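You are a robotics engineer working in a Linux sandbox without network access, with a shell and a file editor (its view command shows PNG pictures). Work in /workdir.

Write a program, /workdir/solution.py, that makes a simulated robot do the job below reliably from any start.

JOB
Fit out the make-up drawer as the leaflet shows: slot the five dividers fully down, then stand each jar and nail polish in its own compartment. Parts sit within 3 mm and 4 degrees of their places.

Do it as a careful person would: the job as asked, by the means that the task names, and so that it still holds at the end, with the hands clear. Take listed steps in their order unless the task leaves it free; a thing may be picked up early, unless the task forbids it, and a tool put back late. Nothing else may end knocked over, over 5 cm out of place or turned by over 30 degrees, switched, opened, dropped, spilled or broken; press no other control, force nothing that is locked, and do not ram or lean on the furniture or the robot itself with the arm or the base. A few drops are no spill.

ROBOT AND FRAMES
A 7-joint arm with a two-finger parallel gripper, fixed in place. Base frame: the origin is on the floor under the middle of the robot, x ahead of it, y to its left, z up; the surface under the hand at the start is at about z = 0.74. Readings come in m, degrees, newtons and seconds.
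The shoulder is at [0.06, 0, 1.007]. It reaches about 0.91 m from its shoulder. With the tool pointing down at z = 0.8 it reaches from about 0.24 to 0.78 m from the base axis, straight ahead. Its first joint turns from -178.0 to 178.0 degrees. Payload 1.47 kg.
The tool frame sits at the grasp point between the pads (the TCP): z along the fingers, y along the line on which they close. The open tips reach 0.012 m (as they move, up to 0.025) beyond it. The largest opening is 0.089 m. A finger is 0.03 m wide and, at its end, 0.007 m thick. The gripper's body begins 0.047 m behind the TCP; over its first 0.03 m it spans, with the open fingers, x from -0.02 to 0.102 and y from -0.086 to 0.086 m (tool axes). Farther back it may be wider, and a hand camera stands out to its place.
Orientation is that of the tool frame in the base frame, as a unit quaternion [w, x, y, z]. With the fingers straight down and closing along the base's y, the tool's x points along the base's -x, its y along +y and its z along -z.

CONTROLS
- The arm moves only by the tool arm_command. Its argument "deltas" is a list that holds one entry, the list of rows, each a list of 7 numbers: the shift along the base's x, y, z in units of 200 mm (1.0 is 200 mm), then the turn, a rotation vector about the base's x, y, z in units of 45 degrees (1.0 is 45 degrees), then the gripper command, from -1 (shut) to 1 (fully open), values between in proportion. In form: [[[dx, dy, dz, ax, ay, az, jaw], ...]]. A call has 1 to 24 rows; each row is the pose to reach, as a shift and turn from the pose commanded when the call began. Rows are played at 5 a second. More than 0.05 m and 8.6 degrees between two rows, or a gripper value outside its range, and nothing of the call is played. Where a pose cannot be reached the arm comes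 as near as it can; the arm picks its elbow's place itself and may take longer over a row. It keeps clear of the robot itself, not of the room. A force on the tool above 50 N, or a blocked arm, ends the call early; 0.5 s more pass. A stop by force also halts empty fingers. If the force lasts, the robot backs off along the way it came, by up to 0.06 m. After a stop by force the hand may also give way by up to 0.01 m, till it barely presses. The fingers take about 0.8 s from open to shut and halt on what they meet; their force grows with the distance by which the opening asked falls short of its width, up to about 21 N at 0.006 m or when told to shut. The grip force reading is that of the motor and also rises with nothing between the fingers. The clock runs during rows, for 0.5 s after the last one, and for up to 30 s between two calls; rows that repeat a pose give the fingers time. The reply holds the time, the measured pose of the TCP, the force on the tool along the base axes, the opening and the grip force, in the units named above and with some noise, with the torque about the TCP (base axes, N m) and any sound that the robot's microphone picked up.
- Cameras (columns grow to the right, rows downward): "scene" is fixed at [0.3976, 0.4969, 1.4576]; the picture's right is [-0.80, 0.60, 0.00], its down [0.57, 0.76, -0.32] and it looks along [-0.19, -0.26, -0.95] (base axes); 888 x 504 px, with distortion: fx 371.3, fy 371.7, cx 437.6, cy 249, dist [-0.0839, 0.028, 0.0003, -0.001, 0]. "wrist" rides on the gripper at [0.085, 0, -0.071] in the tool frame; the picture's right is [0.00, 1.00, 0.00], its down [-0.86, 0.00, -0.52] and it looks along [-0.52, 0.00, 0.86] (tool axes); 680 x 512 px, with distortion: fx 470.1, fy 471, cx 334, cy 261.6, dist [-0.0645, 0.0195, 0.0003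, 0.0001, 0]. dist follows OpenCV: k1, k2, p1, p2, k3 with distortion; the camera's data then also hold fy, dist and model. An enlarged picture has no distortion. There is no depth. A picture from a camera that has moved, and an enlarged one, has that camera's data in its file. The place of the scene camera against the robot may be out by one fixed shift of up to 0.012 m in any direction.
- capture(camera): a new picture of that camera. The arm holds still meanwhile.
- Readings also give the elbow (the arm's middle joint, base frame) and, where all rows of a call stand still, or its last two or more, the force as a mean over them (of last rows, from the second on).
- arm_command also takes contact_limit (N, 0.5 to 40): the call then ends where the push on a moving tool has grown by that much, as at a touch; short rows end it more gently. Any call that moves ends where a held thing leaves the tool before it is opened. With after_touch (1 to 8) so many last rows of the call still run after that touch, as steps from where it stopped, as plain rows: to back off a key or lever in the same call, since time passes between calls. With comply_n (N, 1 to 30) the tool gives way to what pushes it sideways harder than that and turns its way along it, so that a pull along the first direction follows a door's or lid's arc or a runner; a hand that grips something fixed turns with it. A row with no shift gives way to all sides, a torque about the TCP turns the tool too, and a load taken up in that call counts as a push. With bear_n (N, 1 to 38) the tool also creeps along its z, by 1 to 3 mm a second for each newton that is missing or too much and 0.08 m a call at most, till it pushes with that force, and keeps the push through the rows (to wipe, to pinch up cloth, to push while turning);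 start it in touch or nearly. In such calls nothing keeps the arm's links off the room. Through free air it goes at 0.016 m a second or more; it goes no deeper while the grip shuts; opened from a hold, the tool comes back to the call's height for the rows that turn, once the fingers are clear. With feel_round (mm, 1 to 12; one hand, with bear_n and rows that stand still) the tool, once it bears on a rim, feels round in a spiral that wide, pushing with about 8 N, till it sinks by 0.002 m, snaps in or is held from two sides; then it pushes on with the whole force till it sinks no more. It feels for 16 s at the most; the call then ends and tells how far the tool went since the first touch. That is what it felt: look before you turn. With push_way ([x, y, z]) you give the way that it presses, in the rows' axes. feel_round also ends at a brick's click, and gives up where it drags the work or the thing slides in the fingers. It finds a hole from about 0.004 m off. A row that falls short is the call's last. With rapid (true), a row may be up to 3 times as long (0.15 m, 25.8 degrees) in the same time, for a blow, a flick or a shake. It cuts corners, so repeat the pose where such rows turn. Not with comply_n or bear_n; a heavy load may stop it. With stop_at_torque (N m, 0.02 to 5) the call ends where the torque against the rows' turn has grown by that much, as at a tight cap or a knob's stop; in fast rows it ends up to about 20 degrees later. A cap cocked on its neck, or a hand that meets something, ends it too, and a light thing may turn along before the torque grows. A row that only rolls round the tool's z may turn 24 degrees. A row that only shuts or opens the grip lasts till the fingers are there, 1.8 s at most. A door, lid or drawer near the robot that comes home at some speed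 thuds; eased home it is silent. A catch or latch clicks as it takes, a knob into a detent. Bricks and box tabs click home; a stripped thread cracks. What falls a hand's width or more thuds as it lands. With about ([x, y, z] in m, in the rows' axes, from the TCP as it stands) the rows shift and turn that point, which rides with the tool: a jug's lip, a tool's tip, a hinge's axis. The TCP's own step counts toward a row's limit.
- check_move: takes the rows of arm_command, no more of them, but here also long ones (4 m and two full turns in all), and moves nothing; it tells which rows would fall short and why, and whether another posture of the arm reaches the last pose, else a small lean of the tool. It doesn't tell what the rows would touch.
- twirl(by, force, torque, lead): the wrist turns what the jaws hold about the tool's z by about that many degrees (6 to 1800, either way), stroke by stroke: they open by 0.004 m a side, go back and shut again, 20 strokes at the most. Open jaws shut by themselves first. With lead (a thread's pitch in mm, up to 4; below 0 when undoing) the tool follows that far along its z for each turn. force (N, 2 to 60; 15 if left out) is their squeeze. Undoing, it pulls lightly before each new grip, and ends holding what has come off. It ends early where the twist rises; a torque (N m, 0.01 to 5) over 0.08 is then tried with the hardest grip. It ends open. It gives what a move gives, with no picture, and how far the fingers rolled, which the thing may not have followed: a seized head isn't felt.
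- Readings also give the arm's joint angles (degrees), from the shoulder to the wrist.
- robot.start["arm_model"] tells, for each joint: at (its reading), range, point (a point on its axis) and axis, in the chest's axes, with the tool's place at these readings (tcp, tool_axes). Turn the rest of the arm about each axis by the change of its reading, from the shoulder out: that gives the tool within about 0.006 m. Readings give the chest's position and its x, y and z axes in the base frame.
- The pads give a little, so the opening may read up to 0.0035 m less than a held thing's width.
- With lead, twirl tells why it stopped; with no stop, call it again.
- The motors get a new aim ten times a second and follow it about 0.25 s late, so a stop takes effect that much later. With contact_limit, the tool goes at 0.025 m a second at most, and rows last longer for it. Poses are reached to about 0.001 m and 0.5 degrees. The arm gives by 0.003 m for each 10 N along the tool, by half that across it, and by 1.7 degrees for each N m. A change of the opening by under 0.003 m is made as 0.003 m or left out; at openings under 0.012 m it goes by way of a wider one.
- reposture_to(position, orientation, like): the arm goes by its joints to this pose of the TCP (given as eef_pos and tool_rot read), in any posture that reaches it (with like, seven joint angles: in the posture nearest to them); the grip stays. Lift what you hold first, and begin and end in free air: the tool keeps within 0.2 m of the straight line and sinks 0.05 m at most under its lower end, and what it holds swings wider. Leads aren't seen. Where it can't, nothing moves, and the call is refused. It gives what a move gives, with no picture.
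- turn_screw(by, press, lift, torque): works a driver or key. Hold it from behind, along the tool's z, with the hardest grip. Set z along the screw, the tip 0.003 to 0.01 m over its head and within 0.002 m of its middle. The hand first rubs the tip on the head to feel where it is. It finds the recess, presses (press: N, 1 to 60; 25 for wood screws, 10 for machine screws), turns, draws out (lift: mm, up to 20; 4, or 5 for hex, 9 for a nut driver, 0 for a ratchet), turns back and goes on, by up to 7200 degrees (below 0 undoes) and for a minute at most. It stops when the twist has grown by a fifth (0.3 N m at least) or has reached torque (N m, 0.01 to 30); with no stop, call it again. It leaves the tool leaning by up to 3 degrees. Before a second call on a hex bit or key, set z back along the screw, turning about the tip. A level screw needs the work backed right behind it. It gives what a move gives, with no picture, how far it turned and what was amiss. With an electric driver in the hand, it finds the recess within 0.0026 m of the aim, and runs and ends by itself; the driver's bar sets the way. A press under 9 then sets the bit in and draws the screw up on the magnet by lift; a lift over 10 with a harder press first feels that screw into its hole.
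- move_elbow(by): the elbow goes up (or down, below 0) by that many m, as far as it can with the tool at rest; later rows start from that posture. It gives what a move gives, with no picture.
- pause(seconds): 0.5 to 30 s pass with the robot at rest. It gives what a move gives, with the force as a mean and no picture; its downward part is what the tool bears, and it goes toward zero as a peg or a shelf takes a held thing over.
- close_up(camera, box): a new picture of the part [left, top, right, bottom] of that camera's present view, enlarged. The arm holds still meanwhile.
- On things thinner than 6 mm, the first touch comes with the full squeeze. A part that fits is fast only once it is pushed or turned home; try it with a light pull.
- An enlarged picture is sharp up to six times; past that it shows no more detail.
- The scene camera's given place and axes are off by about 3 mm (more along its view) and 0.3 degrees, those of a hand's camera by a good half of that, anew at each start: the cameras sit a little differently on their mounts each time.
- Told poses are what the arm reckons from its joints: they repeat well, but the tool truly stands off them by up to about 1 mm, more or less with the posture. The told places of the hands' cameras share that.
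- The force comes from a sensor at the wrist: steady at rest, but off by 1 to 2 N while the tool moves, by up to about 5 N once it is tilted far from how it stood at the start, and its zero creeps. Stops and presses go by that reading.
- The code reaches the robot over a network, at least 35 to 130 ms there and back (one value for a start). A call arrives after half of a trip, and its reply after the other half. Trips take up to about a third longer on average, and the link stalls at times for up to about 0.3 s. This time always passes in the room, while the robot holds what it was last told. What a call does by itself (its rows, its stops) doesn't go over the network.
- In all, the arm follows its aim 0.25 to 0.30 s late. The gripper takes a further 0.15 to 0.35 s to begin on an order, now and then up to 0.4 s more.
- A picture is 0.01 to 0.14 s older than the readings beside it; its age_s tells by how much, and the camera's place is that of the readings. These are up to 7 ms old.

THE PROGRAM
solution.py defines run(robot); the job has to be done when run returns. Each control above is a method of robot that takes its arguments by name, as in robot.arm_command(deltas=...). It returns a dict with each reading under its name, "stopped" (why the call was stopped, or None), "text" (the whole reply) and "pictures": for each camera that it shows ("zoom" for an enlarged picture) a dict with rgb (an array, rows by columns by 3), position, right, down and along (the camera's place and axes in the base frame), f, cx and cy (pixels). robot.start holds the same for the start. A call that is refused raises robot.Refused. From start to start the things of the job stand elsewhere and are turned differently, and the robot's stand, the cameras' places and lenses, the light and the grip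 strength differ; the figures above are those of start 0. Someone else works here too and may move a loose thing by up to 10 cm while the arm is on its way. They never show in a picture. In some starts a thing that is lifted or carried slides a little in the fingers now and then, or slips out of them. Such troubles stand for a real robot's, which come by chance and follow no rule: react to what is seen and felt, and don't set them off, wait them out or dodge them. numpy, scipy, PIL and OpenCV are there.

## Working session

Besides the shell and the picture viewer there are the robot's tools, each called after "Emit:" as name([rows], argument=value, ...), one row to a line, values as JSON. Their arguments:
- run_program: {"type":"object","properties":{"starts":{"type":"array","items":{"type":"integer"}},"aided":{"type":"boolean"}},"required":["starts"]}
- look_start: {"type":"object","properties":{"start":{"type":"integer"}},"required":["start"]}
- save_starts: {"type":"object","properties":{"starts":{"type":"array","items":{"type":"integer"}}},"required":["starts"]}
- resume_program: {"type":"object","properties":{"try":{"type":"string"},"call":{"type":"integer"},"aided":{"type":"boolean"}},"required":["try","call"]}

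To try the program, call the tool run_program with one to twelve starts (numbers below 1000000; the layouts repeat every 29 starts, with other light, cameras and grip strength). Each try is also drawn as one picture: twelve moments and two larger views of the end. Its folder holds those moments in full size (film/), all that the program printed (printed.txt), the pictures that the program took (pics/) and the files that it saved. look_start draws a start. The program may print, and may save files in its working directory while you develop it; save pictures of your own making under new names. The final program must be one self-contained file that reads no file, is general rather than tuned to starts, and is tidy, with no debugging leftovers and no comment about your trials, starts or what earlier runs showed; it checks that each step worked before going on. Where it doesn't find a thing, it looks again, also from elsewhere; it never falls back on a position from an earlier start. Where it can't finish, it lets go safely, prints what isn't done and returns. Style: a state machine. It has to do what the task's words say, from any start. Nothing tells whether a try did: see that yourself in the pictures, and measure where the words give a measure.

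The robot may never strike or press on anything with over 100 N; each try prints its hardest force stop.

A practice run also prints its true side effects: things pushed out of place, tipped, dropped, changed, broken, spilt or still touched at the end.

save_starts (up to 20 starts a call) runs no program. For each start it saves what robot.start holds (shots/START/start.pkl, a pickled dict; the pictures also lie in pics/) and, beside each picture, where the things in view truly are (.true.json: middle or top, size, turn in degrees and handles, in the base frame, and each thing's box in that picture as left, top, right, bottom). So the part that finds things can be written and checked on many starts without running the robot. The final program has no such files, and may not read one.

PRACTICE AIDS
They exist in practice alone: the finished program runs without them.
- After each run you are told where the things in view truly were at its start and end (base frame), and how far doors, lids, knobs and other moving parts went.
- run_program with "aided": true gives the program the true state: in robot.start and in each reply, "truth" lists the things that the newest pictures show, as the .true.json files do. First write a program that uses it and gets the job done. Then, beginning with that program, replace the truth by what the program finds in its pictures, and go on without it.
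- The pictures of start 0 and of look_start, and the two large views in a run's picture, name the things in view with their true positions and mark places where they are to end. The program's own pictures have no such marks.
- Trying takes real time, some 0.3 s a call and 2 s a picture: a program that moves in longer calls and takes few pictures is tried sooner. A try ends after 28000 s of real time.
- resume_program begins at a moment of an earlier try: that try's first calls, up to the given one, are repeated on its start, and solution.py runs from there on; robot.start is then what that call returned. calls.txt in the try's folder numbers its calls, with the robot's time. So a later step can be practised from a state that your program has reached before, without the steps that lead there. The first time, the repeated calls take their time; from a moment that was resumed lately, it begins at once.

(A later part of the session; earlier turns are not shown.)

```bash
cd /workdir; cat dev/src/p3_find.py
```

```text
# ---------------------------------------------------------------- finding jars and nail polishes

FREE = (0.03, 0.03, 0.03, 40 * DEG, 40 * DEG, 0.1 * DEG)
STANDING = (0.02, 0.02, 0.00005, 0.02 * DEG, 0.02 * DEG, 0.02 * DEG)


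def blob_rays(view, item):
    """Rays to the patches of the item's colour that are about as large as it is."""
    mask = ((view.likeness(item.colour) > 0.5) & (view.hidden == 0)).astype(np.uint8)
    mask = cv2.morphologyEx(mask, cv2.MORPH_OPEN, np.ones((3, 3), np.uint8))
    _, _, stats, centres = cv2.connectedComponentsWithStats(mask)
    _, height, radius = item.cylinders[0]
    rays = []
    for area, centre in sorted(zip(stats[1:, 4], centres[1:]), key=lambda blob: -blob[0])[:12]:
        scale = np.linalg.norm(view.on_level(centre, BOARD_Z + height / 2) - view.eye) / view.f
        if 0.25 < area * scale ** 2 / (2 * radius * height) < 3:
            rays.append(view.rays(centre))
    return rays


def item_seeds(views, item):
    """Points where the middle of the item may be: where rays cross, or meet its height."""
    lines = [(view.eye, ray) for view in views for ray in blob_rays(view, item)]
    crossings = []
    for (a, way_a), (b, way_b) in combinations(lines, 2):
        if np.linalg.norm(a - b) > 0.05 and way_a @ way_b < 0.985:
            s, t = np.linalg.lstsq(np.column_stack([way_a, -way_b]), b - a, rcond=None)[0]
            p, q = a + s * way_a, b + t * way_b
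            if np.linalg.norm(p - q) < 0.018 and TABLE_Z < p[2] < TABLE_Z + 0.13:
                crossings.append((np.linalg.norm(p - q), (p + q) / 2))
    z = BOARD_Z + item.cylinders[0][1] / 2
    points = [point for _, point in sorted(crossings, key=lambda c: c[0])]
    points += [eye + ray * (z - eye[2]) / ray[2] for eye, ray in lines if ray[2] < -0.2]
    seeds = []
    for point in points:
        if all(np.linalg.norm(point - seed) > 0.025 for seed in seeds):
            seeds.append(point)
    return seeds


def groove_contrast(views, pose):
    """How much a jar stands out along the line where the groove under its lid should be."""
    contrasts = [0.0]
    for view in views:
        eye = apply(invert(pose), view.eye)
        arc = [0.0245 * heading(np.arctan2(eye[1], eye[0]) + angle) for angle in np.linspace(-0.8, 0.8, 17)]
        heights = GROOVE_Z + np.linspace(-0.005, 0.005, 21)
        pixels = view.project(apply(pose, np.add(arc, UP * heights[:, None, None])))
        seen = view.shows(pixels).all(0)
        if np.hypot(*eye[:2]) > 0.35 * abs(eye[2]) and seen.sum() > 5:
            shade = np.log(view.sample(view.rgb, pixels)[:, seen] + 12)
            before, after = shade[4:-4] - shade[:-8], shade[4:-4] - shade[8:]
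            line = np.where(before * after > 0, np.minimum(abs(before), abs(after)), 0).max(2)
            contrasts.append(np.median(line, axis=1).max())
    return max(contrasts)


def locate_item(views, item, others, near=None):
    """Fit the item to the views in every likely place and posture; return the best fit."""
    half = item.cylinders[0][1] / 2
    turns = 4 if item.kind == 'jar' else 8
    postures = [np.eye(3)] + [axes_from(UP, heading(k * np.pi / 4)) for k in range(turns)]
    seeds = [seed for seed in item_seeds(views, item) if near is None or np.linalg.norm(seed - near) < 0.16]
    guesses = [] if item.pose is None else [item.pose]
    guesses += [make_pose(seed - axes[:, 2] * half, axes) for axes in postures for seed in seeds[:5]]
    best = Fit(item.pose)
    for guess in guesses:
        fit = fit_thing(views, item.at(guess), FREE, others, reaches=(14, 8, 4, 3))
        if fit.count > 25 and fit.support > best.support and TABLE_Z < item.at(fit.pose).middle[2] < TABLE_Z + 0.13:
            best = fit
        if best.support > 0.85:
            break
    if best.support and item.kind == 'jar':
        flipped = best.pose @ make_pose(2 * half * UP, turn((np.pi, 0, 0)))
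        evidence = groove_contrast(views, flipped) - groove_contrast(views, best.pose)
        if evidence + 0.02 * (flipped[2, 2] - best.pose[2, 2]) > 0:
            best = replace(best, pose=flipped)
    return best


# ---------------------------------------------------------------- the leaflet

# The card's frame: in the middle of its foot, x to the right, y up along its face.
CARD = make_pose((0, 0, 0), turn((60 * DEG, 0, 0)))
CARD_HALF, CARD_HEIGHT = 0.213, 0.306
RULES_ACROSS = [((-0.2, y), (0.2, y)) for y in (0.010, 0.1416, 0.2735)]
RULES_UPWARD = [((x, 0.010), (x, 0.2735)) for x in (-0.2026, -0.1018, 0.2026)] + [
    ((0.0, 0.1416), (0.0, 0.2735)), ((0.1018, 0.1416), (0.1018, 0.2735)), ((0.0508, 0.010), (0.0508, 0.1416))]
PLAN_MIDDLE, PLAN_SCALE = np.array([0.1265, 0.0717]), 0.429


def on_card(pose, points):
    points = np.asarray(points)
    return apply(pose @ CARD, np.concatenate([points, np.zeros_like(points[..., :1])], -1))


def seek_leaflet(view, guess):
    """Find the leaflet by the rules between its panels, in a view that has it upright."""
    light = -view.darkness
    ridges = [ramp(np.minimum(np.roll(light, 3, axis), np.roll(light, -3, axis)) - light, 0.025, 0.03)
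              for axis in (0, 1)]
    lines = [np.vstack([np.linspace(a, b, 24) for a, b in rules]) for rules in (RULES_ACROSS, RULES_UPWARD)]
    pose, score = guess, 0.0
    for reach, yaw_reach, step, width in ((0.11, 14 * DEG, 0.004, 5), (0.008, 2 * DEG, 0.001, 2)):
        images = [cv2.dilate(cv2.blur(ridge, shape[::-1]), np.ones((width, width), np.uint8))
                  for ridge, shape in zip(ridges, ((1, 5), (5, 1)))]
        pose, score = search_level(view, pose, lambda p: [(i, on_card(p, x)) for i, x in zip(images, lines)],
                                   reach, np.linspace(-yaw_reach, yaw_reach, 21), step)
    return pose, score


def plan_corners(pose):
    return on_card(pose, PLAN_MIDDLE + corners((-0.08, -0.07), (0.08, 0.07)))


def read_plan(view, pose):
    """The compartment that the leaflet's view from above gives to each colour, if all are legible."""
    disc = ring_points(tuple((0, radius) for radius in (0.003, 0.005, 0.007, 0.009)), 16)[:, :2]
    pixels = view.project(on_card(pose, PLAN_MIDDLE + PLAN_SCALE * np.array(COMPARTMENTS)[:, None] + disc))
    shares = np.array([view.sample(view.likeness(colour), pixels).mean(1) for colour, _ in ITEMS])
    rows, cells = linear_sum_assignment(-shares)
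    note('plan shares', shares[rows, cells].round(2), cells)
    if shares[rows, cells].min() < 0.1:
        return None
    return {colour: COMPARTMENTS[cell] for (colour, _), cell in zip(ITEMS, cells)}
```

```bash
cd /workdir; cat dev/src/p4_arm.py; cat dev/src/p5_plan.py
```

```text
# ---------------------------------------------------------------- the hand and what is in its way

FULL_OPENING = 0.0887
CAMERA_PLACE = np.array([0.085, 0.0, -0.071])
CAMERA_WAY = unit([-0.52, 0.0, 0.86])
PAD_HALF, PAD_LENGTH = 0.0155, 0.038


def tip_reach(opening):
    """How far the finger tips lie beyond the TCP; the fingers ride on 55 mm links."""
    return np.sqrt(0.055 ** 2 - (0.0355 - (FULL_OPENING - opening) / 2) ** 2) - 0.030


def finger_boxes(opening):
    """Pad and back rib of the finger on the tool's +y side."""
    y, tip = opening / 2, tip_reach(opening)
    return [((-PAD_HALF, y, tip - PAD_LENGTH), (PAD_HALF, y + 0.007, tip)),
            ((-0.012, y + 0.007, tip - 0.052), (0.012, y + 0.0135, tip - 0.008))]


@lru_cache(maxsize=None)
def hand_points(opening):
    """Points on the skin of the hand, in the tool's frame."""
    finger = np.vstack([box_skin(low, high, 0.007) for low, high in finger_boxes(opening)])
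    joint = np.array([0, opening / 2 + 0.016, tip_reach(opening) - 0.044])
    knuckle = np.array([0, 0.055 + 0.385 * opening, -0.039 - 0.28 * opening])
    link = np.vstack([np.linspace(joint + (x, 0, 0), knuckle + (x / 2, 0, 0), 6) for x in (-0.015, 0, 0.015)]
                     + [np.linspace(knuckle, (0, 0.052, -0.090), 4)])
    camera = box_skin((-0.014, -0.014, -0.026), (0.014, 0.014, 0.002), 0.014)
    rest = [link, link * (1, -1, 1),
            box_skin((-0.024, -0.050, -0.075), (0.024, 0.050, -0.047), 0.013),
            box_skin((-0.034, -0.050, -0.160), (0.034, 0.050, -0.085), 0.025),
            box_skin((-0.057, -0.017, -0.122), (-0.034, 0.017, -0.080), 0.017),
            box_skin((-0.042, -0.048, -0.290), (0.042, 0.048, -0.185), 0.035),
            np.linspace((0.035, 0, -0.117), (0.075, 0, -0.088), 4),
            apply(make_pose(CAMERA_PLACE, axes_from((1, 0, 0), CAMERA_WAY)), camera)]
    return np.vstack([finger, finger * (1, -1, 1), *rest])


def clearance(tool, opening, things):
    """The least distance of the hand from the things and from the table."""
    points = apply(tool, hand_points(round(opening, 3)))
    least = points[:, 2].min() - TABLE_Z
    for thing in things:
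        if least > -0.001:
            least = min(least, thing.distance(points))
    return least


def camera_aim(target, distance, yaw, lean=0.0):
    """The tool pose that puts the target in the middle of the hand's picture.

    The camera stands on the side `yaw`; `lean` swings the fingers toward that side,
    and at 31 degrees the camera looks straight down."""
    axes = axes_from(heading(yaw), heading(yaw) * np.sin(lean) - UP * np.cos(lean))
    return make_pose(target - axes @ (CAMERA_WAY * distance + CAMERA_PLACE), axes)


# ---------------------------------------------------------------- the arm

class Trouble(Exception):
    """A step did not work."""


class Kinematics:
    """The arm's joints, for planning postures with the elbow up."""
    LEAST_BEND = 36 * DEG

    def __init__(self, start):
        model, chest = start['arm_model'], np.array(start['chest position'])
        self.rest = np.radians(model['at'])
        self.limits = np.radians(model['range']) + (4 * DEG, -4 * DEG)
        self.limits[3, 0] = self.LEAST_BEND
        self.pivots, self.axes = np.array(model['point']) + chest, unit(model['axis'])
        self.tool = make_pose(np.array(model['tcp']) + chest, np.transpose(model['tool_axes']))
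        self.shoulder = self.pivots[0]

    def forward(self, joints):
        frame, axes, pivots = np.eye(4), [], []
        for axis, pivot, angle in zip(self.axes, self.pivots, joints - self.rest):
            axes.append(frame[:3, :3] @ axis)
            pivots.append(apply(frame, pivot))
            spin = turn(axis * angle)
            frame = frame @ make_pose(pivot - spin @ pivot, spin)
        return frame @ self.tool, np.array(axes), np.array(pivots)

    def polar(self, pose):
        """A tool pose as azimuth, radius, height, spin about the tool and two parts of lean."""
        x, y = pose[:2, 3] - self.shoulder[:2]
        azimuth = np.arctan2(y, x)
        axes = turn(-UP * azimuth) @ pose[:3, :3]
        lean = unit(np.cross(-UP, axes[:, 2])) * np.arccos(np.clip(-axes[2, 2], -1, 1))
        return np.array([azimuth, np.hypot(x, y), pose[2, 3], yaw_of(turn(-lean) @ axes), *lean[:2]])

    def from_polar(self, values):
        azimuth, radius, z, spin, *lean = values
        axes = turn(UP * azimuth) @ turn([*lean, 0]) @ axes_from(heading(spin), -UP)
        return make_pose(self.shoulder * (1, 1, 0) + radius * heading(azimuth) + z * UP, axes)

    def solve(self, pose):
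        """Joint angles for a tool pose, or None if it is out of comfortable reach."""
        azimuth, _, _, spin, _, _ = self.polar(pose)
        joints = np.array([azimuth, 0.3, 0.0, 1.6, 0.0, 1.1, -spin])
        last = np.inf
        for count in range(40):
            tool, axes, pivots = self.forward(joints)
            error = np.concatenate([pose[:3, 3] - tool[:3, 3],
                                    0.3 * cv2.Rodrigues(pose[:3, :3] @ tool[:3, :3].T)[0][:, 0]])
            size = np.linalg.norm(error)
            if size < 3e-4:
                return joints
            if count > 6 and size > 0.97 * last:
                break
            last = size
            jacobian = np.vstack([np.cross(axes, tool[:3, 3] - pivots).T, 0.3 * axes.T])
            jacobian[:, 2] = 0
            change = jacobian.T @ np.linalg.solve(jacobian @ jacobian.T + 1e-4 * np.eye(6), error)
            joints = np.clip(joints + change * min(1, 0.5 / abs(change).max()), *self.limits.T)
        return None

    def reaches(self, *poses):
        return all(self.solve(pose) is not None for pose in poses)


class Arm:
    """Moves, grips and pictures. `aim` is the pose that was commanded last."""
    TRAVEL_Z = 0.93

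    def __init__(self, robot):
        self.robot, self.reading = robot, robot.start
        self.kinematics = Kinematics(robot.start)
        self.aim = self.pose
        self.asked = 0.0 if robot.start['finger_force'] > 8 else self.opening
        self.mounting = np.zeros(6)
        self.free_radius = 0.62

    @property
    def pose(self):
        w, x, y, z = self.reading['tool_rot']
        return make_pose(self.reading['eef_pos'], Rotation.from_quat([x, y, z, w]).as_matrix())

    @property
    def opening(self):
        return self.reading['gripper_width']

    @property
    def holding(self):
        return self.asked == 0 and self.opening > 0.0015

    @property
    def wrench(self):
        return np.array([self.reading['force'], self.reading['torque']])

    def play(self, path, **options):
        """Go through the poses of a path. Returns why the arm stopped early, or None."""
        jaw = float(np.clip(2 * self.asked / FULL_OPENING - 1, -1, 1))
        for first in range(0, len(path), 20):
            part = path[first:first + 20]
            rows = [[*((pose[:3, 3] - self.aim[:3, 3]) / 0.2),
                     *(turn_vector(pose[:3, :3] @ self.aim[:3, :3].T) / (45 * DEG)), jaw] for pose in part]
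            self.reading = self.robot.arm_command(deltas=[np.array(rows).tolist()], **options)
            self.aim = part[-1]
            if self.reading['stopped']:
                self.aim = self.pose
                return self.reading['stopped']
        return None

    def stands_at(self, pose):
        distance, angle = gap(self.pose, pose)
        return distance < 0.004 and angle < 2 * DEG

    def follow(self, path):
        """Go through free air, and make sure of the arrival."""
        stop = self.play(path)
        if not stop and not self.stands_at(path[-1]):
            self.aim = self.pose
            if np.linalg.norm(self.wrench[0]) < 6:
                stop = self.play(self.line(path[-1], 0.02) + [path[-1]])
        if stop or not self.stands_at(path[-1]):
            self.aim = self.pose
            raise Trouble(stop or 'the arm fell short')

    def line(self, goal, step):
        distance, angle = gap(self.aim, goal)
        count = int(np.ceil(max(distance / step, angle / min(7 * DEG, 6 * step), 1)))
        spin = turn_vector(goal[:3, :3] @ self.aim[:3, :3].T)
        return [make_pose(self.aim[:3, 3] + (goal[:3, 3] - self.aim[:3, 3]) * share,
                          turn(spin * share) @ self.aim[:3, :3])
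                for share in np.arange(1, count + 1) / count]

    def move(self, goal, step=0.025):
        """Go straight to a pose through free air."""
        if max(gap(self.aim, goal)) > 1e-4:
            self.follow(self.line(goal, step) + [goal])

    def settle(self, goal):
        """Go slowly to a pose and stand there for a steady reading of the force."""
        stop = self.play(self.line(goal, 0.003) + [goal] * 2)
        if stop:
            raise Trouble(stop)

    def true_up(self, goal):
        """Go to a pose, then take out what the arm misses it by."""
        self.move(goal, 0.01)
        self.aim = self.pose
        self.settle(goal)

    def feel(self, goal, limit, step=0.003):
        """Go straight to a pose, but stop at a touch. Returns True if it touched."""
        stop = self.play(self.line(goal, step) + [goal], contact_limit=limit)
        if stop and 'left the tool' in stop:
            raise Trouble(stop)
        return bool(stop)

    def swing(self, goal):
        """Go round the shoulder, keeping the last joint within its range."""
        a, b = self.kinematics.polar(self.aim), self.kinematics.polar(goal)
        b[0] = a[0] + wrap(b[0] - a[0])
        fine = [self.kinematics.from_polar(a + (b - a) * share) for share in np.linspace(0, 1, 41)]
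        distance, angle = np.array([gap(p, q) for p, q in zip(fine, fine[1:])]).max(0) * 40
        count = int(np.ceil(1.4 * max(distance / 0.035, angle / (8 * DEG), 0.5)))
        eased = np.arange(1, count + 1) / count
        eased -= 0.39 * np.sin(2 * np.pi * eased) / (2 * np.pi)
        self.follow([self.kinematics.from_polar(a + (b - a) * share) for share in eased] + [goal])

    def raised(self, pose, z, radius=np.inf):
        """The pose lifted to a height, and drawn in to a radius or as far as reach demands."""
        lifted = shifted(pose, UP * max(0.0, z - pose[2, 3]))
        inward = unit(-pose[:3, 3] * (1, 1, 0))
        least = max(0.0, np.hypot(*pose[:2, 3]) - radius - max(0.0, lifted[2, 3] - self.TRAVEL_Z) / 2)
        options = (shifted(lifted, inward * (least + d)) for d in np.arange(0, 0.15, 0.01))
        return next((option for option in options if self.kinematics.reaches(option)), lifted)

    def travel(self, goal):
        """Take the empty hand to a pose by way of free air, with the elbow up."""
        above = self.raised(goal, self.TRAVEL_Z, self.free_radius)
        joints = self.kinematics.solve(above)
        if joints is None:
            raise Trouble('a pose is out of reach')
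        self.move(self.raised(self.aim, self.TRAVEL_Z), 0.035)
        self.move(self.raised(self.aim, self.TRAVEL_Z, self.free_radius), 0.035)
        x, y, z, w = Rotation.from_matrix(above[:3, :3]).as_quat().tolist()
        try:
            self.reading = self.robot.reposture_to(position=above[:3, 3].tolist(), orientation=[w, x, y, z],
                                                   like=np.degrees(joints).tolist())
        except self.robot.Refused:
            self.swing(above)
        if self.reading['stopped'] or not self.stands_at(above):
            self.aim = self.pose
            raise Trouble(self.reading['stopped'] or 'the arm fell short')
        self.aim = above
        self.move(self.raised(goal, self.TRAVEL_Z), 0.035)
        self.move(goal)

    def carry(self, goal, z, overhang):
        """Take a held thing, which sticks out by `overhang`, to a pose by way of the height z."""
        self.move(self.raised(self.aim, z), 0.015)
        self.move(self.raised(self.aim, z, self.free_radius - overhang))
        self.swing(self.raised(goal, z, self.free_radius - overhang))
        self.move(self.raised(goal, z))
        self.move(goal, 0.015)

    def grip(self, opening):
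        if abs(opening - self.asked) > 1e-4:
            self.asked = opening
            self.play([self.aim])

    def view(self, camera='wrist'):
        view = View(self.robot.capture(camera=camera)['pictures'][camera])
        if camera == 'wrist':
            view.correct(self.mounting)
            for (low, high), side in product(finger_boxes(self.opening), (1, -1)):
                view.hide(apply(self.pose, corners(np.subtract(low, 0.001), np.add(high, 0.001)) * (1, side, 1)))
        return view

    def close_up(self, view, points):
        """An enlarged picture of the part of the hand's present view that holds some points."""
        pixels = np.clip(view.project(points) - View.BORDER, 0, np.array(view.size) - 2 * View.BORDER - 1)
        box = np.concatenate([pixels.min(0), pixels.max(0)]).astype(int).tolist()
        zoom = View(self.robot.close_up(camera='wrist', box=box)['pictures']['zoom'])
        zoom.pose = view.pose @ invert(view.told) @ zoom.told
        return zoom


# ---------------------------------------------------------------- planning how to take and set down

@dataclass
class Grasp:
    """The tool's pose in a part's frame, and the part's width between the pads."""
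    tool: np.ndarray
    width: float


@dataclass
class Move:
    """How an item is taken at `source` and set down at `target` (both poses of the item)."""
    grasp: Grasp
    source: np.ndarray
    opening: float
    target: np.ndarray
    final: bool


RELEASE = 0.005
PITCHES = (0, 12, -12, 24, -24, -36, -45, 36, 45, -54, 54, -66, 66, -78, 78, -90, 90, -105, 105, 120, 135, 144)


def pad_grasp(anchor, width, pitch, inset, offset=0.0):
    """The pads meet the anchor point `inset` behind their tips and `offset` beside their middle."""
    axes = axes_from((np.cos(pitch), 0, np.sin(pitch)), (np.sin(pitch), 0, -np.cos(pitch)))
    return Grasp(make_pose(anchor - axes @ (offset, 0, tip_reach(width) - inset), axes), width)


def item_grasps(item, final):
    """Ways to hold an item, the most upright first. In the drawer a jar is held by its lid."""
    low, high, radius = item.cylinders[-1]
    for pitch in np.array(PITCHES) * DEG:
        if item.kind != 'jar':
            inset = 0.008 if abs(pitch) < 30 * DEG else 0.005
            height = low + 0.003 + inset * abs(np.cos(pitch)) + PAD_HALF * abs(np.sin(pitch))
            yield pad_grasp(UP * height, 2 * radius, pitch, inset)
        elif not final:
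            yield pad_grasp(UP * high * (0.5 + 0.2 * np.cos(pitch)), 2 * radius, pitch, 0.008)
        elif abs(pitch) < 15 * DEG:
            for depth, offset in product((0.013, 0.010), (0, 0.0075, -0.0075)):
                yield pad_grasp(UP * (high - depth + 0.005), 2 * radius, pitch, 0.005, offset)


def backed(tool, distance):
    return shifted(tool, -tool[:3, 2] * distance)


def stand_off(tool):
    """The pose from which the tool closes in along its fingers."""
    return backed(tool, -0.05 / tool[2, 2])


def spins(pose, grasp):
    """The item's pose turned about its own axis, in all ways that keep the hand above it."""
    axis = pose[:3, 2]
    level = make_pose(pose[:3, 3], axes_from(UP if abs(axis[2]) < 0.999 else pose[:3, 0], axis))
    for angle in np.arange(0, 360, 15) * DEG:
        spun = level @ level_pose((0, 0, 0), angle)
        axes = (spun @ grasp.tool)[:3, :3]
        if axes[2, 2] < -np.cos(56 * DEG) and abs(axes[2, 1]) < max(0.2, 0.45 * abs(axis[2])):
            yield spun


class Planner:
    """Finds a grasp that suits both the place where an item is and a place where it can go."""

    def __init__(self, kinematics, item, things, board):
        self.kinematics, self.item, self.things, self.board = kinematics, item, things, board
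        self.clutter = Body(np.array([(0.38, -1, -0.01, 1, 1, 0.04, OTHER),
                                      (-1, -1, -0.01, -0.37, 1, 0.055, OTHER)]), board.pose)

    def room(self, tool, opening):
        """Clearance; all but the fingers also stays over whatever may lie beyond the board's ends."""
        skin = hand_points(round(opening, 3))
        return min(clearance(tool, opening, self.things), self.clutter.distance(apply(tool, skin[skin[:, 2] < -0.04])))

    def strain(self, tool):
        """A small penalty for a turned wrist and for leaning inward, in units of clearance."""
        values = self.kinematics.polar(tool)
        return 0.0003 * abs(values[3]) + 0.002 * values[5]

    def best(self, options, need):
        """Of options (room, preference, tool, result), the best with enough room and in reach."""
        for room, _, tool, result in sorted(options, key=lambda o: self.strain(o[2]) - o[0] - o[1]):
            if room >= need and self.kinematics.reaches(tool, stand_off(tool), shifted(tool, UP * 0.07)):
                return result
        return None

    def taking(self, grasp, need):
        for play in (0.022, 0.012, RELEASE):
            opening, options = grasp.width + play, []
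            for pose in spins(self.item.pose, grasp):
                tool = pose @ grasp.tool
                room = min(0.012, self.room(tool, grasp.width),
                           *(self.room(backed(tool, d), opening) for d in (0, 0.015, 0.03, 0.05)))
                options.append((room, 0.0, tool, (pose, opening)))
            found = self.best(options, max(need, play / 8))
            if found:
                return found
        return None

    def setting(self, grasp, target, need):
        options = []
        for pose in spins(target, grasp):
            tool = pose @ grasp.tool
            room = min(0.008, *(self.room(shifted(tool, UP * d), grasp.width + RELEASE) for d in (0, 0.012)))
            inward = tool[:3, 0] @ unit(self.things[0].pose[:3, 3] - pose[:3, 3])
            options.append((room, 0.0005 * inward, tool, pose))
        return self.best(options, need)

    def plan(self, targets, final, need):
        for grasp in item_grasps(self.item, final):
            if any(next(spins(target, grasp), None) is not None for target in targets):
                taken = self.taking(grasp, need)
                for target in targets if taken else ():
                    pose = self.setting(grasp, target, need if final else 0.005)
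                    if pose is not None:
                        return Move(grasp, *taken, pose, final)
        return None

    def free_spots(self):
        """Clear places on the board, the roomiest and nearest first."""
        rated = []
        for x, y in product(np.arange(-0.30, 0.301, 0.025), np.arange(-0.125, 0.126, 0.025)):
            spot = apply(self.board.pose, (x, y, 0))
            rim = (spot + UP * 0.035)[None]
            room = min(thing.distance(rim) for thing in self.things if thing is not self.board)
            if room > 0.055 and self.board.distance(rim) > 0.034 and 0.42 < np.hypot(*spot[:2]) < 0.64:
                rated.append((0.1 * np.linalg.norm(spot - self.item.middle) - min(room, 0.09), spot))
        spots = []
        for _, spot in sorted(rated, key=lambda r: r[0]):
            if all(np.linalg.norm(spot - other) > 0.06 for other in spots):
                spots.append(spot)
        return spots[:3]

    def next_move(self, place):
        """Straight to its place; else upright onto a free spot; else laid there, top toward the robot."""
        spots = self.free_spots()
        _, length, radius = self.item.cylinders[0]
        lying = []
        for swing, spot in product((0, 70 * DEG, -70 * DEG), spots):
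            axis = -heading(np.arctan2(spot[1], spot[0]) + swing)
            lying.append(make_pose(spot + UP * radius - axis * length / 2, axes_from(UP, axis)))
        choices = [([place], True)] if tilt_of(self.item.pose) < 2 * DEG else []
        choices += [([make_pose(spot) for spot in spots], False), (lying, False)]
        for need, (targets, final) in product((0.0015, 0.0), choices):
            move = self.plan(targets, final, need)
            if move:
                return move
        raise Trouble('there is no way to take it')
```

```bash
cd /workdir; cat dev/src/p6_slot.py; cat dev/src/p7_job.py
```

```text
# ---------------------------------------------------------------- feeling a divider into its slots

HOVER = 0.09


def dead_band(value, width):
    return np.sign(value) * np.maximum(abs(value) - width, 0)


class Slotting:
    """Lowers a held divider in short steps, giving way to side forces and backing off from snags."""
    NEAR_SEAT, MOST_SNAGS = 0.022, 16

    def __init__(self, arm, hold, seat, length):
        self.arm, self.grasp, self.seat, self.half = arm, invert(hold), seat, length / 2
        self.height, self.drag, self.sweep, self.zero = HOVER - 0.002, 0.0, 0.0007, None

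    @property
    def tool(self):
        return shifted(self.seat @ self.grasp, UP * self.height)

    def sense(self, rise):
        """Rise or sink, then read force and torque at the middle of the divider's lower edge."""
        self.height += rise
        self.arm.settle(self.tool)
        force, torque = (self.arm.wrench - self.zero) @ self.seat[:3, :3]
        torque += np.cross(self.grasp[:3, 3] + UP * DIVIDER_HEIGHT / 2, force)
        note('h', self.height * 1e3, force.round(1), torque.round(2))
        return force, torque

    def comply(self, force, torque):
        give = np.clip(0.0003 * dead_band(force[:2], 0.5), -0.0012, 0.0012)
        self.seat = nudge(self.seat, [*give, 0, 0, 0, 0.0003 * dead_band(torque[2], 0.05) / self.half ** 2])

    def clear_snag(self, force, torque):
        """Lift a little. Drag on the way up means that it is wedged; else the push tells where to go."""
        eased, eased_torque = self.sense(0.003)
        self.drag, push = max(0.0, -eased[2]), force - eased
        if self.drag > 0.6:
            mean_torque = (torque + eased_torque) / 2
            self.comply((force + eased) / 2, mean_torque)
            change = [0, 0, 0, 0, 0.5 * DEG * np.sign(dead_band(mean_torque[1], 0.04)), 0]
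        else:
            # The arm gives slantwise, so a flat touch by itself pushes the tool toward the shoulder.
            outward = unit(self.seat[:3, 3] * (1, 1, 0)) @ self.seat[:3, :2]
            shift = 0.0008 * np.sign(dead_band(push[:2] + 0.25 * push[2] * outward, max(0.45, 0.35 * push[2])))
            away = np.sign(dead_band(torque[1] - eased_torque[1], 0.06))
            if self.height > LINER_TOP + 0.003 and away:
                shift[0] = away * (0.0008 if shift[0] * away > 0 else 0.0015)
            elif not shift.any() and push[2] > 1.8:
                shift[1], self.sweep = self.sweep, -self.sweep - 0.0007 * np.sign(self.sweep)
            elif not shift.any():
                self.drag = push[2]
            change = [*shift, 0, 0, 0, 0]
        note('SNAG', self.drag, np.array(change))
        self.seat = nudge(self.seat, change)
        self.arm.settle(self.tool)

    def lower(self):
        """Go down to the floor. Returns how far over its seat the divider seems to have stopped."""
        self.arm.true_up(self.tool)
        self.zero, snags, first = self.arm.wrench, 0, self.seat
        while self.height > -0.012 and snags < self.MOST_SNAGS and gap(self.seat, first)[0] < 0.008:
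            force, torque = self.sense(-0.0025 if self.height > self.NEAR_SEAT else -0.0035)
            if self.height > self.NEAR_SEAT and force[2] > self.drag + 0.9:
                snags += 1
                self.clear_snag(force, torque)
            elif force[2] > 7:
                self.height = self.arm.pose[2, 3] - (self.seat @ self.grasp)[2, 3]
                self.arm.settle(self.tool)
                note('seated', self.height * 1e3, snags, (invert(first) @ self.seat)[:3, 3] * 1e3)
                return self.height
            else:
                self.comply(force, torque)
        raise Trouble('the divider does not go in')


# ---------------------------------------------------------------- the job

# How far each part of a pose may be off (x, y, z, then the turns about them) when it is fitted.
LEVEL = (0.02, 0.02, 0.0005, 0.1 * DEG, 0.1 * DEG, 3 * DEG)
LOOSE = (0.02, 0.02, 0.004, 0.5 * DEG, 0.5 * DEG, 3 * DEG)
IN_RACK = (0.01, 0.005, 0.0005, 0.2 * DEG, 0.1 * DEG, 2 * DEG)
IN_SLOT = (0.0003, 0.0003, 0.01, 0.2 * DEG, 3 * DEG, 0.1 * DEG)
RESTING = (0.004, 0.004, 0.004, 3 * DEG, 3 * DEG, 0.1 * DEG)
WIDE = (14, 8, 4, 2.5, 2)

HALF_TURN = level_pose((0, 0, 0), np.pi)
TOLERANCE = 0.002
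LEAST_SUPPORT = {'jar': 0.55, 'nail polish': 0.38}


@dataclass(eq=False)
class Part:
    """A divider or an item: its model, and its place in the drawer's frame."""
    name: str
    kind: str
    model: object
    place: np.ndarray = None
    done: bool = False
    picks: int = 0


class Job:
    MOST_TROUBLES, MOST_PICKS = 30, 8

    def __init__(self, robot):
        self.arm = Arm(robot)
        self.kinematics = self.arm.kinematics
        self.drawer = self.board = self.plan = None
        self.leaflets, self.dividers, self.items = [], [], []
        self.drawer_found = self.calibrated = self.surveyed = self.inspected = False
        self.part = self.move = self.hold = self.taken_at = None
        self.close_views, self.troubles = [], []

    def run(self):
        state = self.choose
        while state:
            try:
                state = state()
            except (Trouble, self.arm.robot.Refused) as trouble:
                self.troubles.append(str(trouble))
                state = self.recover if len(self.troubles) < self.MOST_TROUBLES + 4 else None
        self.report()

    def report(self):
        missing = [p.name for p in self.dividers + self.items if not p.done]
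        if missing or not self.dividers:
            print('Not done:', ', '.join(missing) if self.dividers else 'any of it', '-', *self.troubles[-1:])
        else:
            print('The drawer is fitted out.')

    # -- what is known of the scene

    def fitted_drawer(self):
        """The drawer with the dividers that are in it."""
        boxes = [placed_boxes(d.model.boxes, d.place) for d in self.dividers if d.done]
        return Body(np.vstack([self.drawer.boxes, *boxes]), self.drawer.pose)

    def surroundings(self, but=None):
        """All things that have been found, apart from the drawer and its dividers."""
        parts = [d for d in self.dividers if not d.done] + self.items
        things = [p.model for p in parts if p is not but and p.model.pose is not None]
        return [thing for thing in (self.board, *self.leaflets, *things) if thing]

    def scene(self, but=None):
        return [self.fitted_drawer(), *self.surroundings(but)]

    def in_drawer(self, x, y, z):
        return apply(self.drawer.pose, (x, y, z))

    @property
    def back(self):
        """The direction from the drawer's front to its back."""
        return yaw_of(self.drawer.pose) + np.pi / 2

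    # -- looking

    def look(self, target, distance, yaw, lean=0.0):
        """A picture of the target from the hand, which leans and turns further if it has to."""
        for swing, more in product((0, 40, -40, 90, -90, 180), range(0, 46, 5)):
            pose = camera_aim(target, distance, yaw + swing * DEG, lean + more * DEG)
            if self.kinematics.reaches(pose) and clearance(pose, FULL_OPENING, self.scene()) > 0.02:
                self.arm.travel(pose)
                self.arm.grip(FULL_OPENING)
                return self.arm.view()
        raise Trouble('there is no pose to look from')

    def track_drawer(self, view, spread=LEVEL):
        """Fit the drawer in a view, searching for it if it has been moved. What is in it goes along."""
        ground = WHITE if self.board else GREEN
        drawer, others = self.fitted_drawer(), self.surroundings()
        fit = fit_thing([view], drawer, spread, others, ground)
        if fit.support < 0.6:
            pose, _ = seek_body(view, drawer, 0.12, 24 * DEG)
            fit = max(fit, fit_thing([view], drawer.at(pose), spread, others, ground, WIDE), key=lambda f: f.count)
        note('drawer', fit)
        self.drawer_found = fit.support > 0.5 and fit.count >= 30
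        if not self.drawer_found:
            raise Trouble('the drawer is not seen')
        self.drawer.pose = level_pose((*fit.pose[:2, 3], BOARD_Z), yaw_of(fit.pose))
        for part in self.dividers + self.items:
            if part.done:
                part.model.pose = self.drawer.pose @ part.place
        return fit

    def locate(self, part, views, near=None):
        """Find an item in some views, and stand its model on the ground if it is upright."""
        others = self.scene(part)
        fit = locate_item(views, part.model, others, near)
        note('locate', part.name, fit)
        if fit.support < LEAST_SUPPORT[part.kind]:
            return False
        part.model.pose = fit.pose
        middle = part.model.middle
        ground = middle[2] - cast(middle, -UP[None], [self.drawer, self.board], OTHER)[1][0]
        if tilt_of(fit.pose) < 8 * DEG and abs(fit.pose[2, 3] - ground) < 0.006:
            part.model.pose = make_pose((*middle[:2], ground))
            part.model.pose = fit_thing(views, part.model, STANDING, others, reaches=(4, 3, 2)).pose
        return True

    def misplacement(self, part, view):
        """How far an item stands from its place."""
        place = self.drawer.pose @ part.place
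        fit = fit_thing([view], part.model.at(place), STANDING, self.scene(part), reaches=WIDE)
        note('placed', part.name, fit, apply(invert(self.drawer.pose), fit.pose[:3, 3]) - part.place[:3, 3])
        return np.linalg.norm((fit.pose - place)[:2, 3]) if fit.support > LEAST_SUPPORT[part.kind] else np.inf

    # -- states: what comes next

    def choose(self):
        """Name the first step that is still to be done."""
        self.part = next((p for p in self.dividers + self.items if not p.done), None)
        if len(self.troubles) >= self.MOST_TROUBLES or (self.part and self.part.picks >= self.MOST_PICKS):
            return self.withdraw
        if not self.drawer_found:
            return self.find_drawer
        if not self.calibrated:
            return self.calibrate_camera
        if not self.plan:
            return self.read_leaflet
        if not self.board:
            return self.find_rack
        if self.part in self.dividers:
            return self.find_divider
        if not self.surveyed:
            return self.survey_items
        if self.part:
            return self.find_item
        return self.withdraw if self.inspected else self.inspect

    def recover(self):
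        """After a trouble: put back what is held, and get the hand into free air."""
        arm = self.arm
        if arm.holding:
            arm.carry(shifted(self.taken_at, UP * 0.05), max(self.taken_at[2, 3] + HOVER, 0.90), 0.06)
            arm.feel(shifted(self.taken_at, -UP * 0.003), 5)
            arm.grip(arm.opening + 0.010)
        arm.move(arm.raised(arm.aim, Arm.TRAVEL_Z), 0.015)
        return self.choose

    def withdraw(self):
        self.arm.move(self.arm.raised(self.arm.aim, 1.0, self.arm.free_radius))
        return None

    # -- states: getting to know the scene

    def find_drawer(self):
        """Search the scene camera's picture first, then look round with the hand."""
        arm, views = self.arm, []
        start = np.arctan2(arm.pose[1, 3], arm.pose[0, 3])
        for swing in (None, 0, -45, 45, -90, 90, -135, 135):
            if swing is not None:
                arm.travel(camera_aim(0.55 * heading(start + swing * DEG) + BOARD_Z * UP, 0.5,
                                      start + swing * DEG, 31 * DEG))
            pose, score = seek_drawer(arm.view('scene' if swing is None else 'wrist'))
            note('seek', pose, score)
            if score > 0.55:
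                self.drawer = Body(drawer_boxes(), pose)
                view = self.look(self.in_drawer(0, 0.02, 0), 0.45, self.back, 31 * DEG)
                self.drawer.pose, score = seek_body(view, self.fitted_drawer(), 0.12, 24 * DEG)
                note('seek', self.drawer.pose, score)
                if score > 0.6:
                    self.track_drawer(view, LOOSE)
                    return self.choose
        raise Trouble('the drawer is not found')

    def calibrate_camera(self):
        """Views of the drawer from several sides tell how the hand's camera really sits."""
        fits = []
        for distance, side, lean in ((0.45, 0, 31), (0.29, 90, 10), (0.29, -90, 10), (0.29, 0, 10)):
            view = self.look(self.in_drawer(0, 0, 0.02), distance, self.back + side * DEG, lean * DEG)
            fits.append(self.track_drawer(view, LOOSE))
        self.arm.mounting = calibrate(fits)
        note('mounting', self.arm.mounting)
        self.track_drawer(view)
        self.calibrated = True
        return self.choose

    def find_leaflet(self, x, y):
        """Look for a leaflet that stands about there, in the drawer's frame. It becomes an obstacle."""
        view = self.look(self.in_drawer(0.92 * x, y + 0.03, 0.07), 0.47, self.back, 62 * DEG)
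        pose, score = seek_leaflet(view, self.drawer.pose @ level_pose((x, y, TABLE_Z - BOARD_Z), 0))
        note('leaflet', pose, score)
        if score < 0.62:
            return None
        self.leaflets.append(Body(np.array([(-CARD_HALF, 0, -0.1, CARD_HALF, CARD_HEIGHT, 0, OTHER)]), pose @ CARD))
        return view, pose

    def read_leaflet(self):
        for y, x in product((0.24, 0.31, 0.17), (0, -0.12, 0.12)):
            self.leaflets = []
            found = self.find_leaflet(x, y)
            if found:
                view, pose = found
                self.plan = read_plan(self.arm.close_up(view, plan_corners(pose)), pose)
                note('plan', self.plan)
            if self.plan:
                self.arm.free_radius = pose[:3, 3] @ pose[:3, 1] - 0.07
                x, y, _ = apply(invert(self.drawer.pose), pose[:3, 3])
                self.find_leaflet(x + 2 * CARD_HALF + 0.06, y + 0.04)
                return self.choose
        raise Trouble('the leaflet cannot be read')

    def find_rack(self):
        """Fit the board, which carries the rack with the dividers."""
        rack = [placed_boxes(divider_boxes(kind), rack_pose(x)) for kind, x in RACK]
        board = Body(np.vstack([board_boxes(), *rack]), self.drawer.pose)
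        views = [self.look(self.in_drawer(0.26, 0.02, 0), 0.47, self.back, 31 * DEG)]
        for x in (-0.24, -0.14, -0.34):
            views.append(self.look(self.in_drawer(x, 0.02, 0), 0.47, self.back, 31 * DEG))
            pose, _ = seek_body(views[-1], board, 0.14, 24 * DEG, WHITE)
            fit = fit_thing(views, board.at(pose), LEVEL, [self.drawer], WHITE, WIDE)
            note('board', fit)
            if fit.support > 0.6:
                self.board = Body(board_boxes(), level_pose((*fit.pose[:2, 3], BOARD_Z), yaw_of(fit.pose)))
                self.dividers = [Part(f'{kind} divider', kind, Body(divider_boxes(kind), self.board.pose @ rack_pose(x)))
                                 for kind, x in RACK]
                self.items = [Part(f'{colour} {kind}', kind, Turned(colour, kind, None),
                                   make_pose((*self.plan[colour], FLOOR_TOP))) for colour, kind in ITEMS]
                return self.choose
        raise Trouble('the rack is not found')

    # -- taking and aiming, for all parts

    def take(self, tool, grasp, opening):
        """Close in from just above, grip, check the width and lift."""
        arm = self.arm
        self.part.picks += 1
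        if arm.feel(tool, 5, 0.004):
            arm.move(backed(arm.aim, 0.03), 0.01)
            raise Trouble('the fingers met something')
        arm.grip(0.0)
        note('gripped', arm.reading)
        if not arm.holding or not -0.005 < arm.opening - grasp.width < 0.002:
            arm.grip(opening)
            raise Trouble('the part is not between the fingers')
        self.hold, self.taken_at = invert(grasp.tool), tool
        arm.move(shifted(tool, UP * 0.02), 0.007)

    def tool_over(self, pose, height):
        """The tool's pose with the held part at a height over a pose."""
        return shifted(pose @ invert(self.hold), UP * height)

    def aim_over_place(self):
        """Follow the drawer until the held part hangs over its place."""
        part, arm = self.part, self.arm
        for _ in range(4):
            part.model.pose = arm.pose @ self.hold
            self.track_drawer(arm.view())
            place = self.drawer.pose @ part.place
            if np.linalg.norm((place - part.model.pose)[:2, 3]) < 0.008:
                return place
            arm.carry(self.tool_over(place, HOVER), arm.aim[2, 3], 0.0)
        raise Trouble('the drawer does not stay put')

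    # -- states: dividers

    def find_divider(self):
        part = self.part
        pose = part.model.pose = self.board.pose @ rack_pose(RACK[self.dividers.index(part)][1])
        view = self.look(pose[:3, 3] + UP * 0.02, 0.29, yaw_of(pose), 31 * DEG)
        fit = fit_thing([view], part.model, IN_RACK, self.scene(part))
        note('divider', fit)
        if fit.support < 0.7:
            note('LOST')
            self.look(pose[:3, 3], 0.45, yaw_of(pose), 31 * DEG)
            self.look(self.in_drawer(0, 0, 0), 0.45, self.back, 31 * DEG)
            return self.withdraw
        part.model.pose = level_pose((*fit.pose[:2, 3], BOARD_Z + DIVIDER_HEIGHT / 2), yaw_of(fit.pose))
        return self.pick_divider

    def pick_divider(self):
        part, arm = self.part, self.arm
        for lean in np.arange(0, 41, 4) * DEG:
            grasp = pad_grasp(np.array([0.012 * np.tan(lean), 0, 0]), DIVIDER_THICK, lean, 0.0)
            tool = part.model.pose @ grasp.tool
            if self.kinematics.reaches(tool, shifted(tool, UP * 0.06)):
                break
        note('lean', lean / DEG)
        arm.travel(shifted(tool, UP * 0.06))
        arm.grip(0.018)
        arm.true_up(shifted(tool, UP * 0.035))
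        fit = fit_thing([arm.view()], part.model, (0.0002, *IN_RACK[1:]), self.scene(part), reaches=WIDE)
        note('hover', fit)
        if fit.support < 0.6 or gap(fit.pose, part.model.pose)[0] > 0.003:
            raise Trouble('the divider has moved')
        self.take(tool, grasp, 0.018)
        arm.move(shifted(tool, UP * 0.06), 0.015)
        return self.carry_divider

    def carry_divider(self):
        part = self.part
        taken = [d.place[:3, 3] for d in self.dividers if d.done and d.kind == part.kind]
        slot = next(s for s in slot_poses(part.kind) if not any(np.allclose(s[:3, 3], t) for t in taken))
        options = []
        for place in (slot, slot @ HALF_TURN):
            tool = self.tool_over(self.drawer.pose @ place, 0)
            if self.kinematics.reaches(tool, shifted(tool, UP * HOVER)):
                options.append((abs(self.kinematics.polar(tool)[3]), place))
        if not options:
            raise Trouble('the slot is out of reach')
        part.place = min(options, key=lambda o: o[0])[1]
        hover = self.tool_over(self.drawer.pose @ part.place, HOVER)
        self.arm.carry(hover, hover[2, 3], 0.06)
        return self.slot_divider

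    def slot_divider(self):
        part, arm = self.part, self.arm
        stop_height = Slotting(arm, self.hold, self.aim_over_place(), DIVIDER_LENGTH[part.kind]).lower()
        arm.grip(0.014)
        arm.move(shifted(arm.aim, UP * 0.06))
        part.model.pose = self.drawer.pose @ part.place
        part.done = stop_height < 0.0012
        return self.choose if part.done else self.press_divider

    def press_divider(self):
        """Press on its top edge near both ends with the shut fingers; that also tells its height."""
        part, arm = self.part, self.arm
        heights = []
        for x in np.array((-1, 1, -1)) * (DIVIDER_LENGTH[part.kind] / 2 - 0.035):
            press = pad_grasp(np.array([x, 0, DIVIDER_HEIGHT / 2]), 0.0, 0.0, 0.0)
            tool = min((part.model.pose @ press.tool @ spin for spin in (np.eye(4), HALF_TURN)),
                       key=lambda t: abs(wrap(self.kinematics.polar(t)[3] - 0.3)))
            if not heights:
                arm.travel(shifted(tool, UP * 0.05))
                arm.grip(0.0)
            arm.move(shifted(tool, UP * 0.05))
            arm.feel(shifted(tool, -UP * 0.006), 10)
            heights.append(arm.pose[2, 3] - tool[2, 3])
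            arm.move(shifted(tool, UP * 0.05))
        note('pressed', np.array(heights) * 1e3)
        if max(heights[1:]) > TOLERANCE:
            raise Trouble('the divider is not fully down')
        part.done = True
        return self.choose

    # -- states: jars and nail polishes

    def overview(self, x):
        return self.look(self.in_drawer(x, -0.01, 0), 0.46, self.back - np.pi / 2, 31 * DEG)

    def survey_items(self):
        views = [self.overview(x) for x in (0.10, 0.32)]
        self.track_drawer(views[0])
        for part in self.items:
            self.locate(part, views)
        self.surveyed = True
        return self.choose

    def search_item(self):
        """Look over the whole table for an item that is not where it was."""
        part, views = self.part, []
        part.model.pose = None
        for x in (0.32, 0.10, -0.12, -0.34, 0.5):
            views.append(self.overview(x))
            if len(views) > 1 and self.locate(part, views[-2:]):
                return self.find_item
        raise Trouble(f'the {part.name} is not found')

    def find_item(self):
        """Two close views give the item's place and posture."""
        part = self.part
        if part.model.pose is None:
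            return self.search_item
        middle = part.model.middle
        azimuth = np.arctan2(middle[1], middle[0])
        self.close_views = [self.look(middle, 0.27, azimuth + side * DEG) for side in (-55, 55)]
        if not self.locate(part, self.close_views, middle):
            part.model.pose = None
            raise Trouble(f'the {part.name} is not where it was')
        if np.linalg.norm(part.model.middle - middle) > 0.04:
            raise Trouble(f'the {part.name} has moved')
        return self.plan_move

    def plan_move(self):
        part = self.part
        planner = Planner(self.kinematics, part.model, self.scene(part), self.board)
        self.move = planner.next_move(self.drawer.pose @ part.place)
        note('move', self.move.final, self.move.source, self.move.target, self.move.opening, self.move.grasp.tool[:3, 3] * 1e3, 180 - tilt_of(self.move.grasp.tool) / DEG)
        part.model.pose = self.move.source
        if self.move.final:
            part.place = invert(self.drawer.pose) @ self.move.target
        return self.pick_item

    def pick_item(self):
        part, arm, move = self.part, self.arm, self.move
        arm.grip(move.opening)
        arm.travel(stand_off(move.source @ move.grasp.tool))
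        view, others = arm.view(), self.scene(part)
        spread = STANDING if tilt_of(move.source) < 2 * DEG else RESTING
        fit = fit_thing([view], part.model, spread, others)
        note('hover', fit)
        if fit.support < LEAST_SUPPORT[part.kind] or gap(fit.pose, move.source)[0] > 0.005:
            raise Trouble(f'the {part.name} has moved')
        part.model.pose = fit_thing([view, *self.close_views], part.model, spread, others).pose
        note('refined', part.model.pose)
        tool = part.model.pose @ move.grasp.tool
        arm.true_up(backed(tool, 0.035))
        self.take(tool, move.grasp, move.opening)
        hover = self.tool_over(move.target, HOVER)
        arm.carry(hover, max(hover[2, 3], 0.90), 0.03)
        return self.set_item

    def set_item(self):
        """Lower the item until it touches, and let go."""
        part, arm, move = self.part, self.arm, self.move
        target = self.aim_over_place() if move.final else move.target
        arm.true_up(self.tool_over(target, HOVER - 0.012))
        if not arm.feel(self.tool_over(target, 0.006), 4, 0.005):
            arm.feel(self.tool_over(target, -0.006), 3.5, 0.0015)
        part.model.pose = arm.pose @ self.hold
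        note('set', part.model.pose, (part.model.pose - target)[:3, 3] * 1e3, arm.reading)
        if part.model.pose[2, 3] - target[2, 3] > 0.018:
            raise Trouble(f'something is in the way of the {part.name}')
        arm.grip(move.grasp.width + RELEASE)
        arm.move(shifted(arm.aim, UP * 0.025), 0.008)
        return self.check_item if move.final else self.choose

    def check_item(self):
        part = self.part
        view = self.look(self.in_drawer(*part.place[:2, 3] * 0.6, 0.04), 0.24, self.back, 31 * DEG)
        self.track_drawer(view)
        part.done = self.misplacement(part, view) < TOLERANCE
        return self.choose

    def inspect(self):
        """A last look at everything in the drawer."""
        view = self.look(self.in_drawer(0, 0, 0.04), 0.3, self.back, 31 * DEG)
        self.track_drawer(view)
        for part in self.items:
            part.done = self.misplacement(part, view) < 1.4 * TOLERANCE
        self.inspected = all(part.done for part in self.items)
        return self.choose


def note(*what):
    pass


def run(robot):
    Job(robot).run()
```

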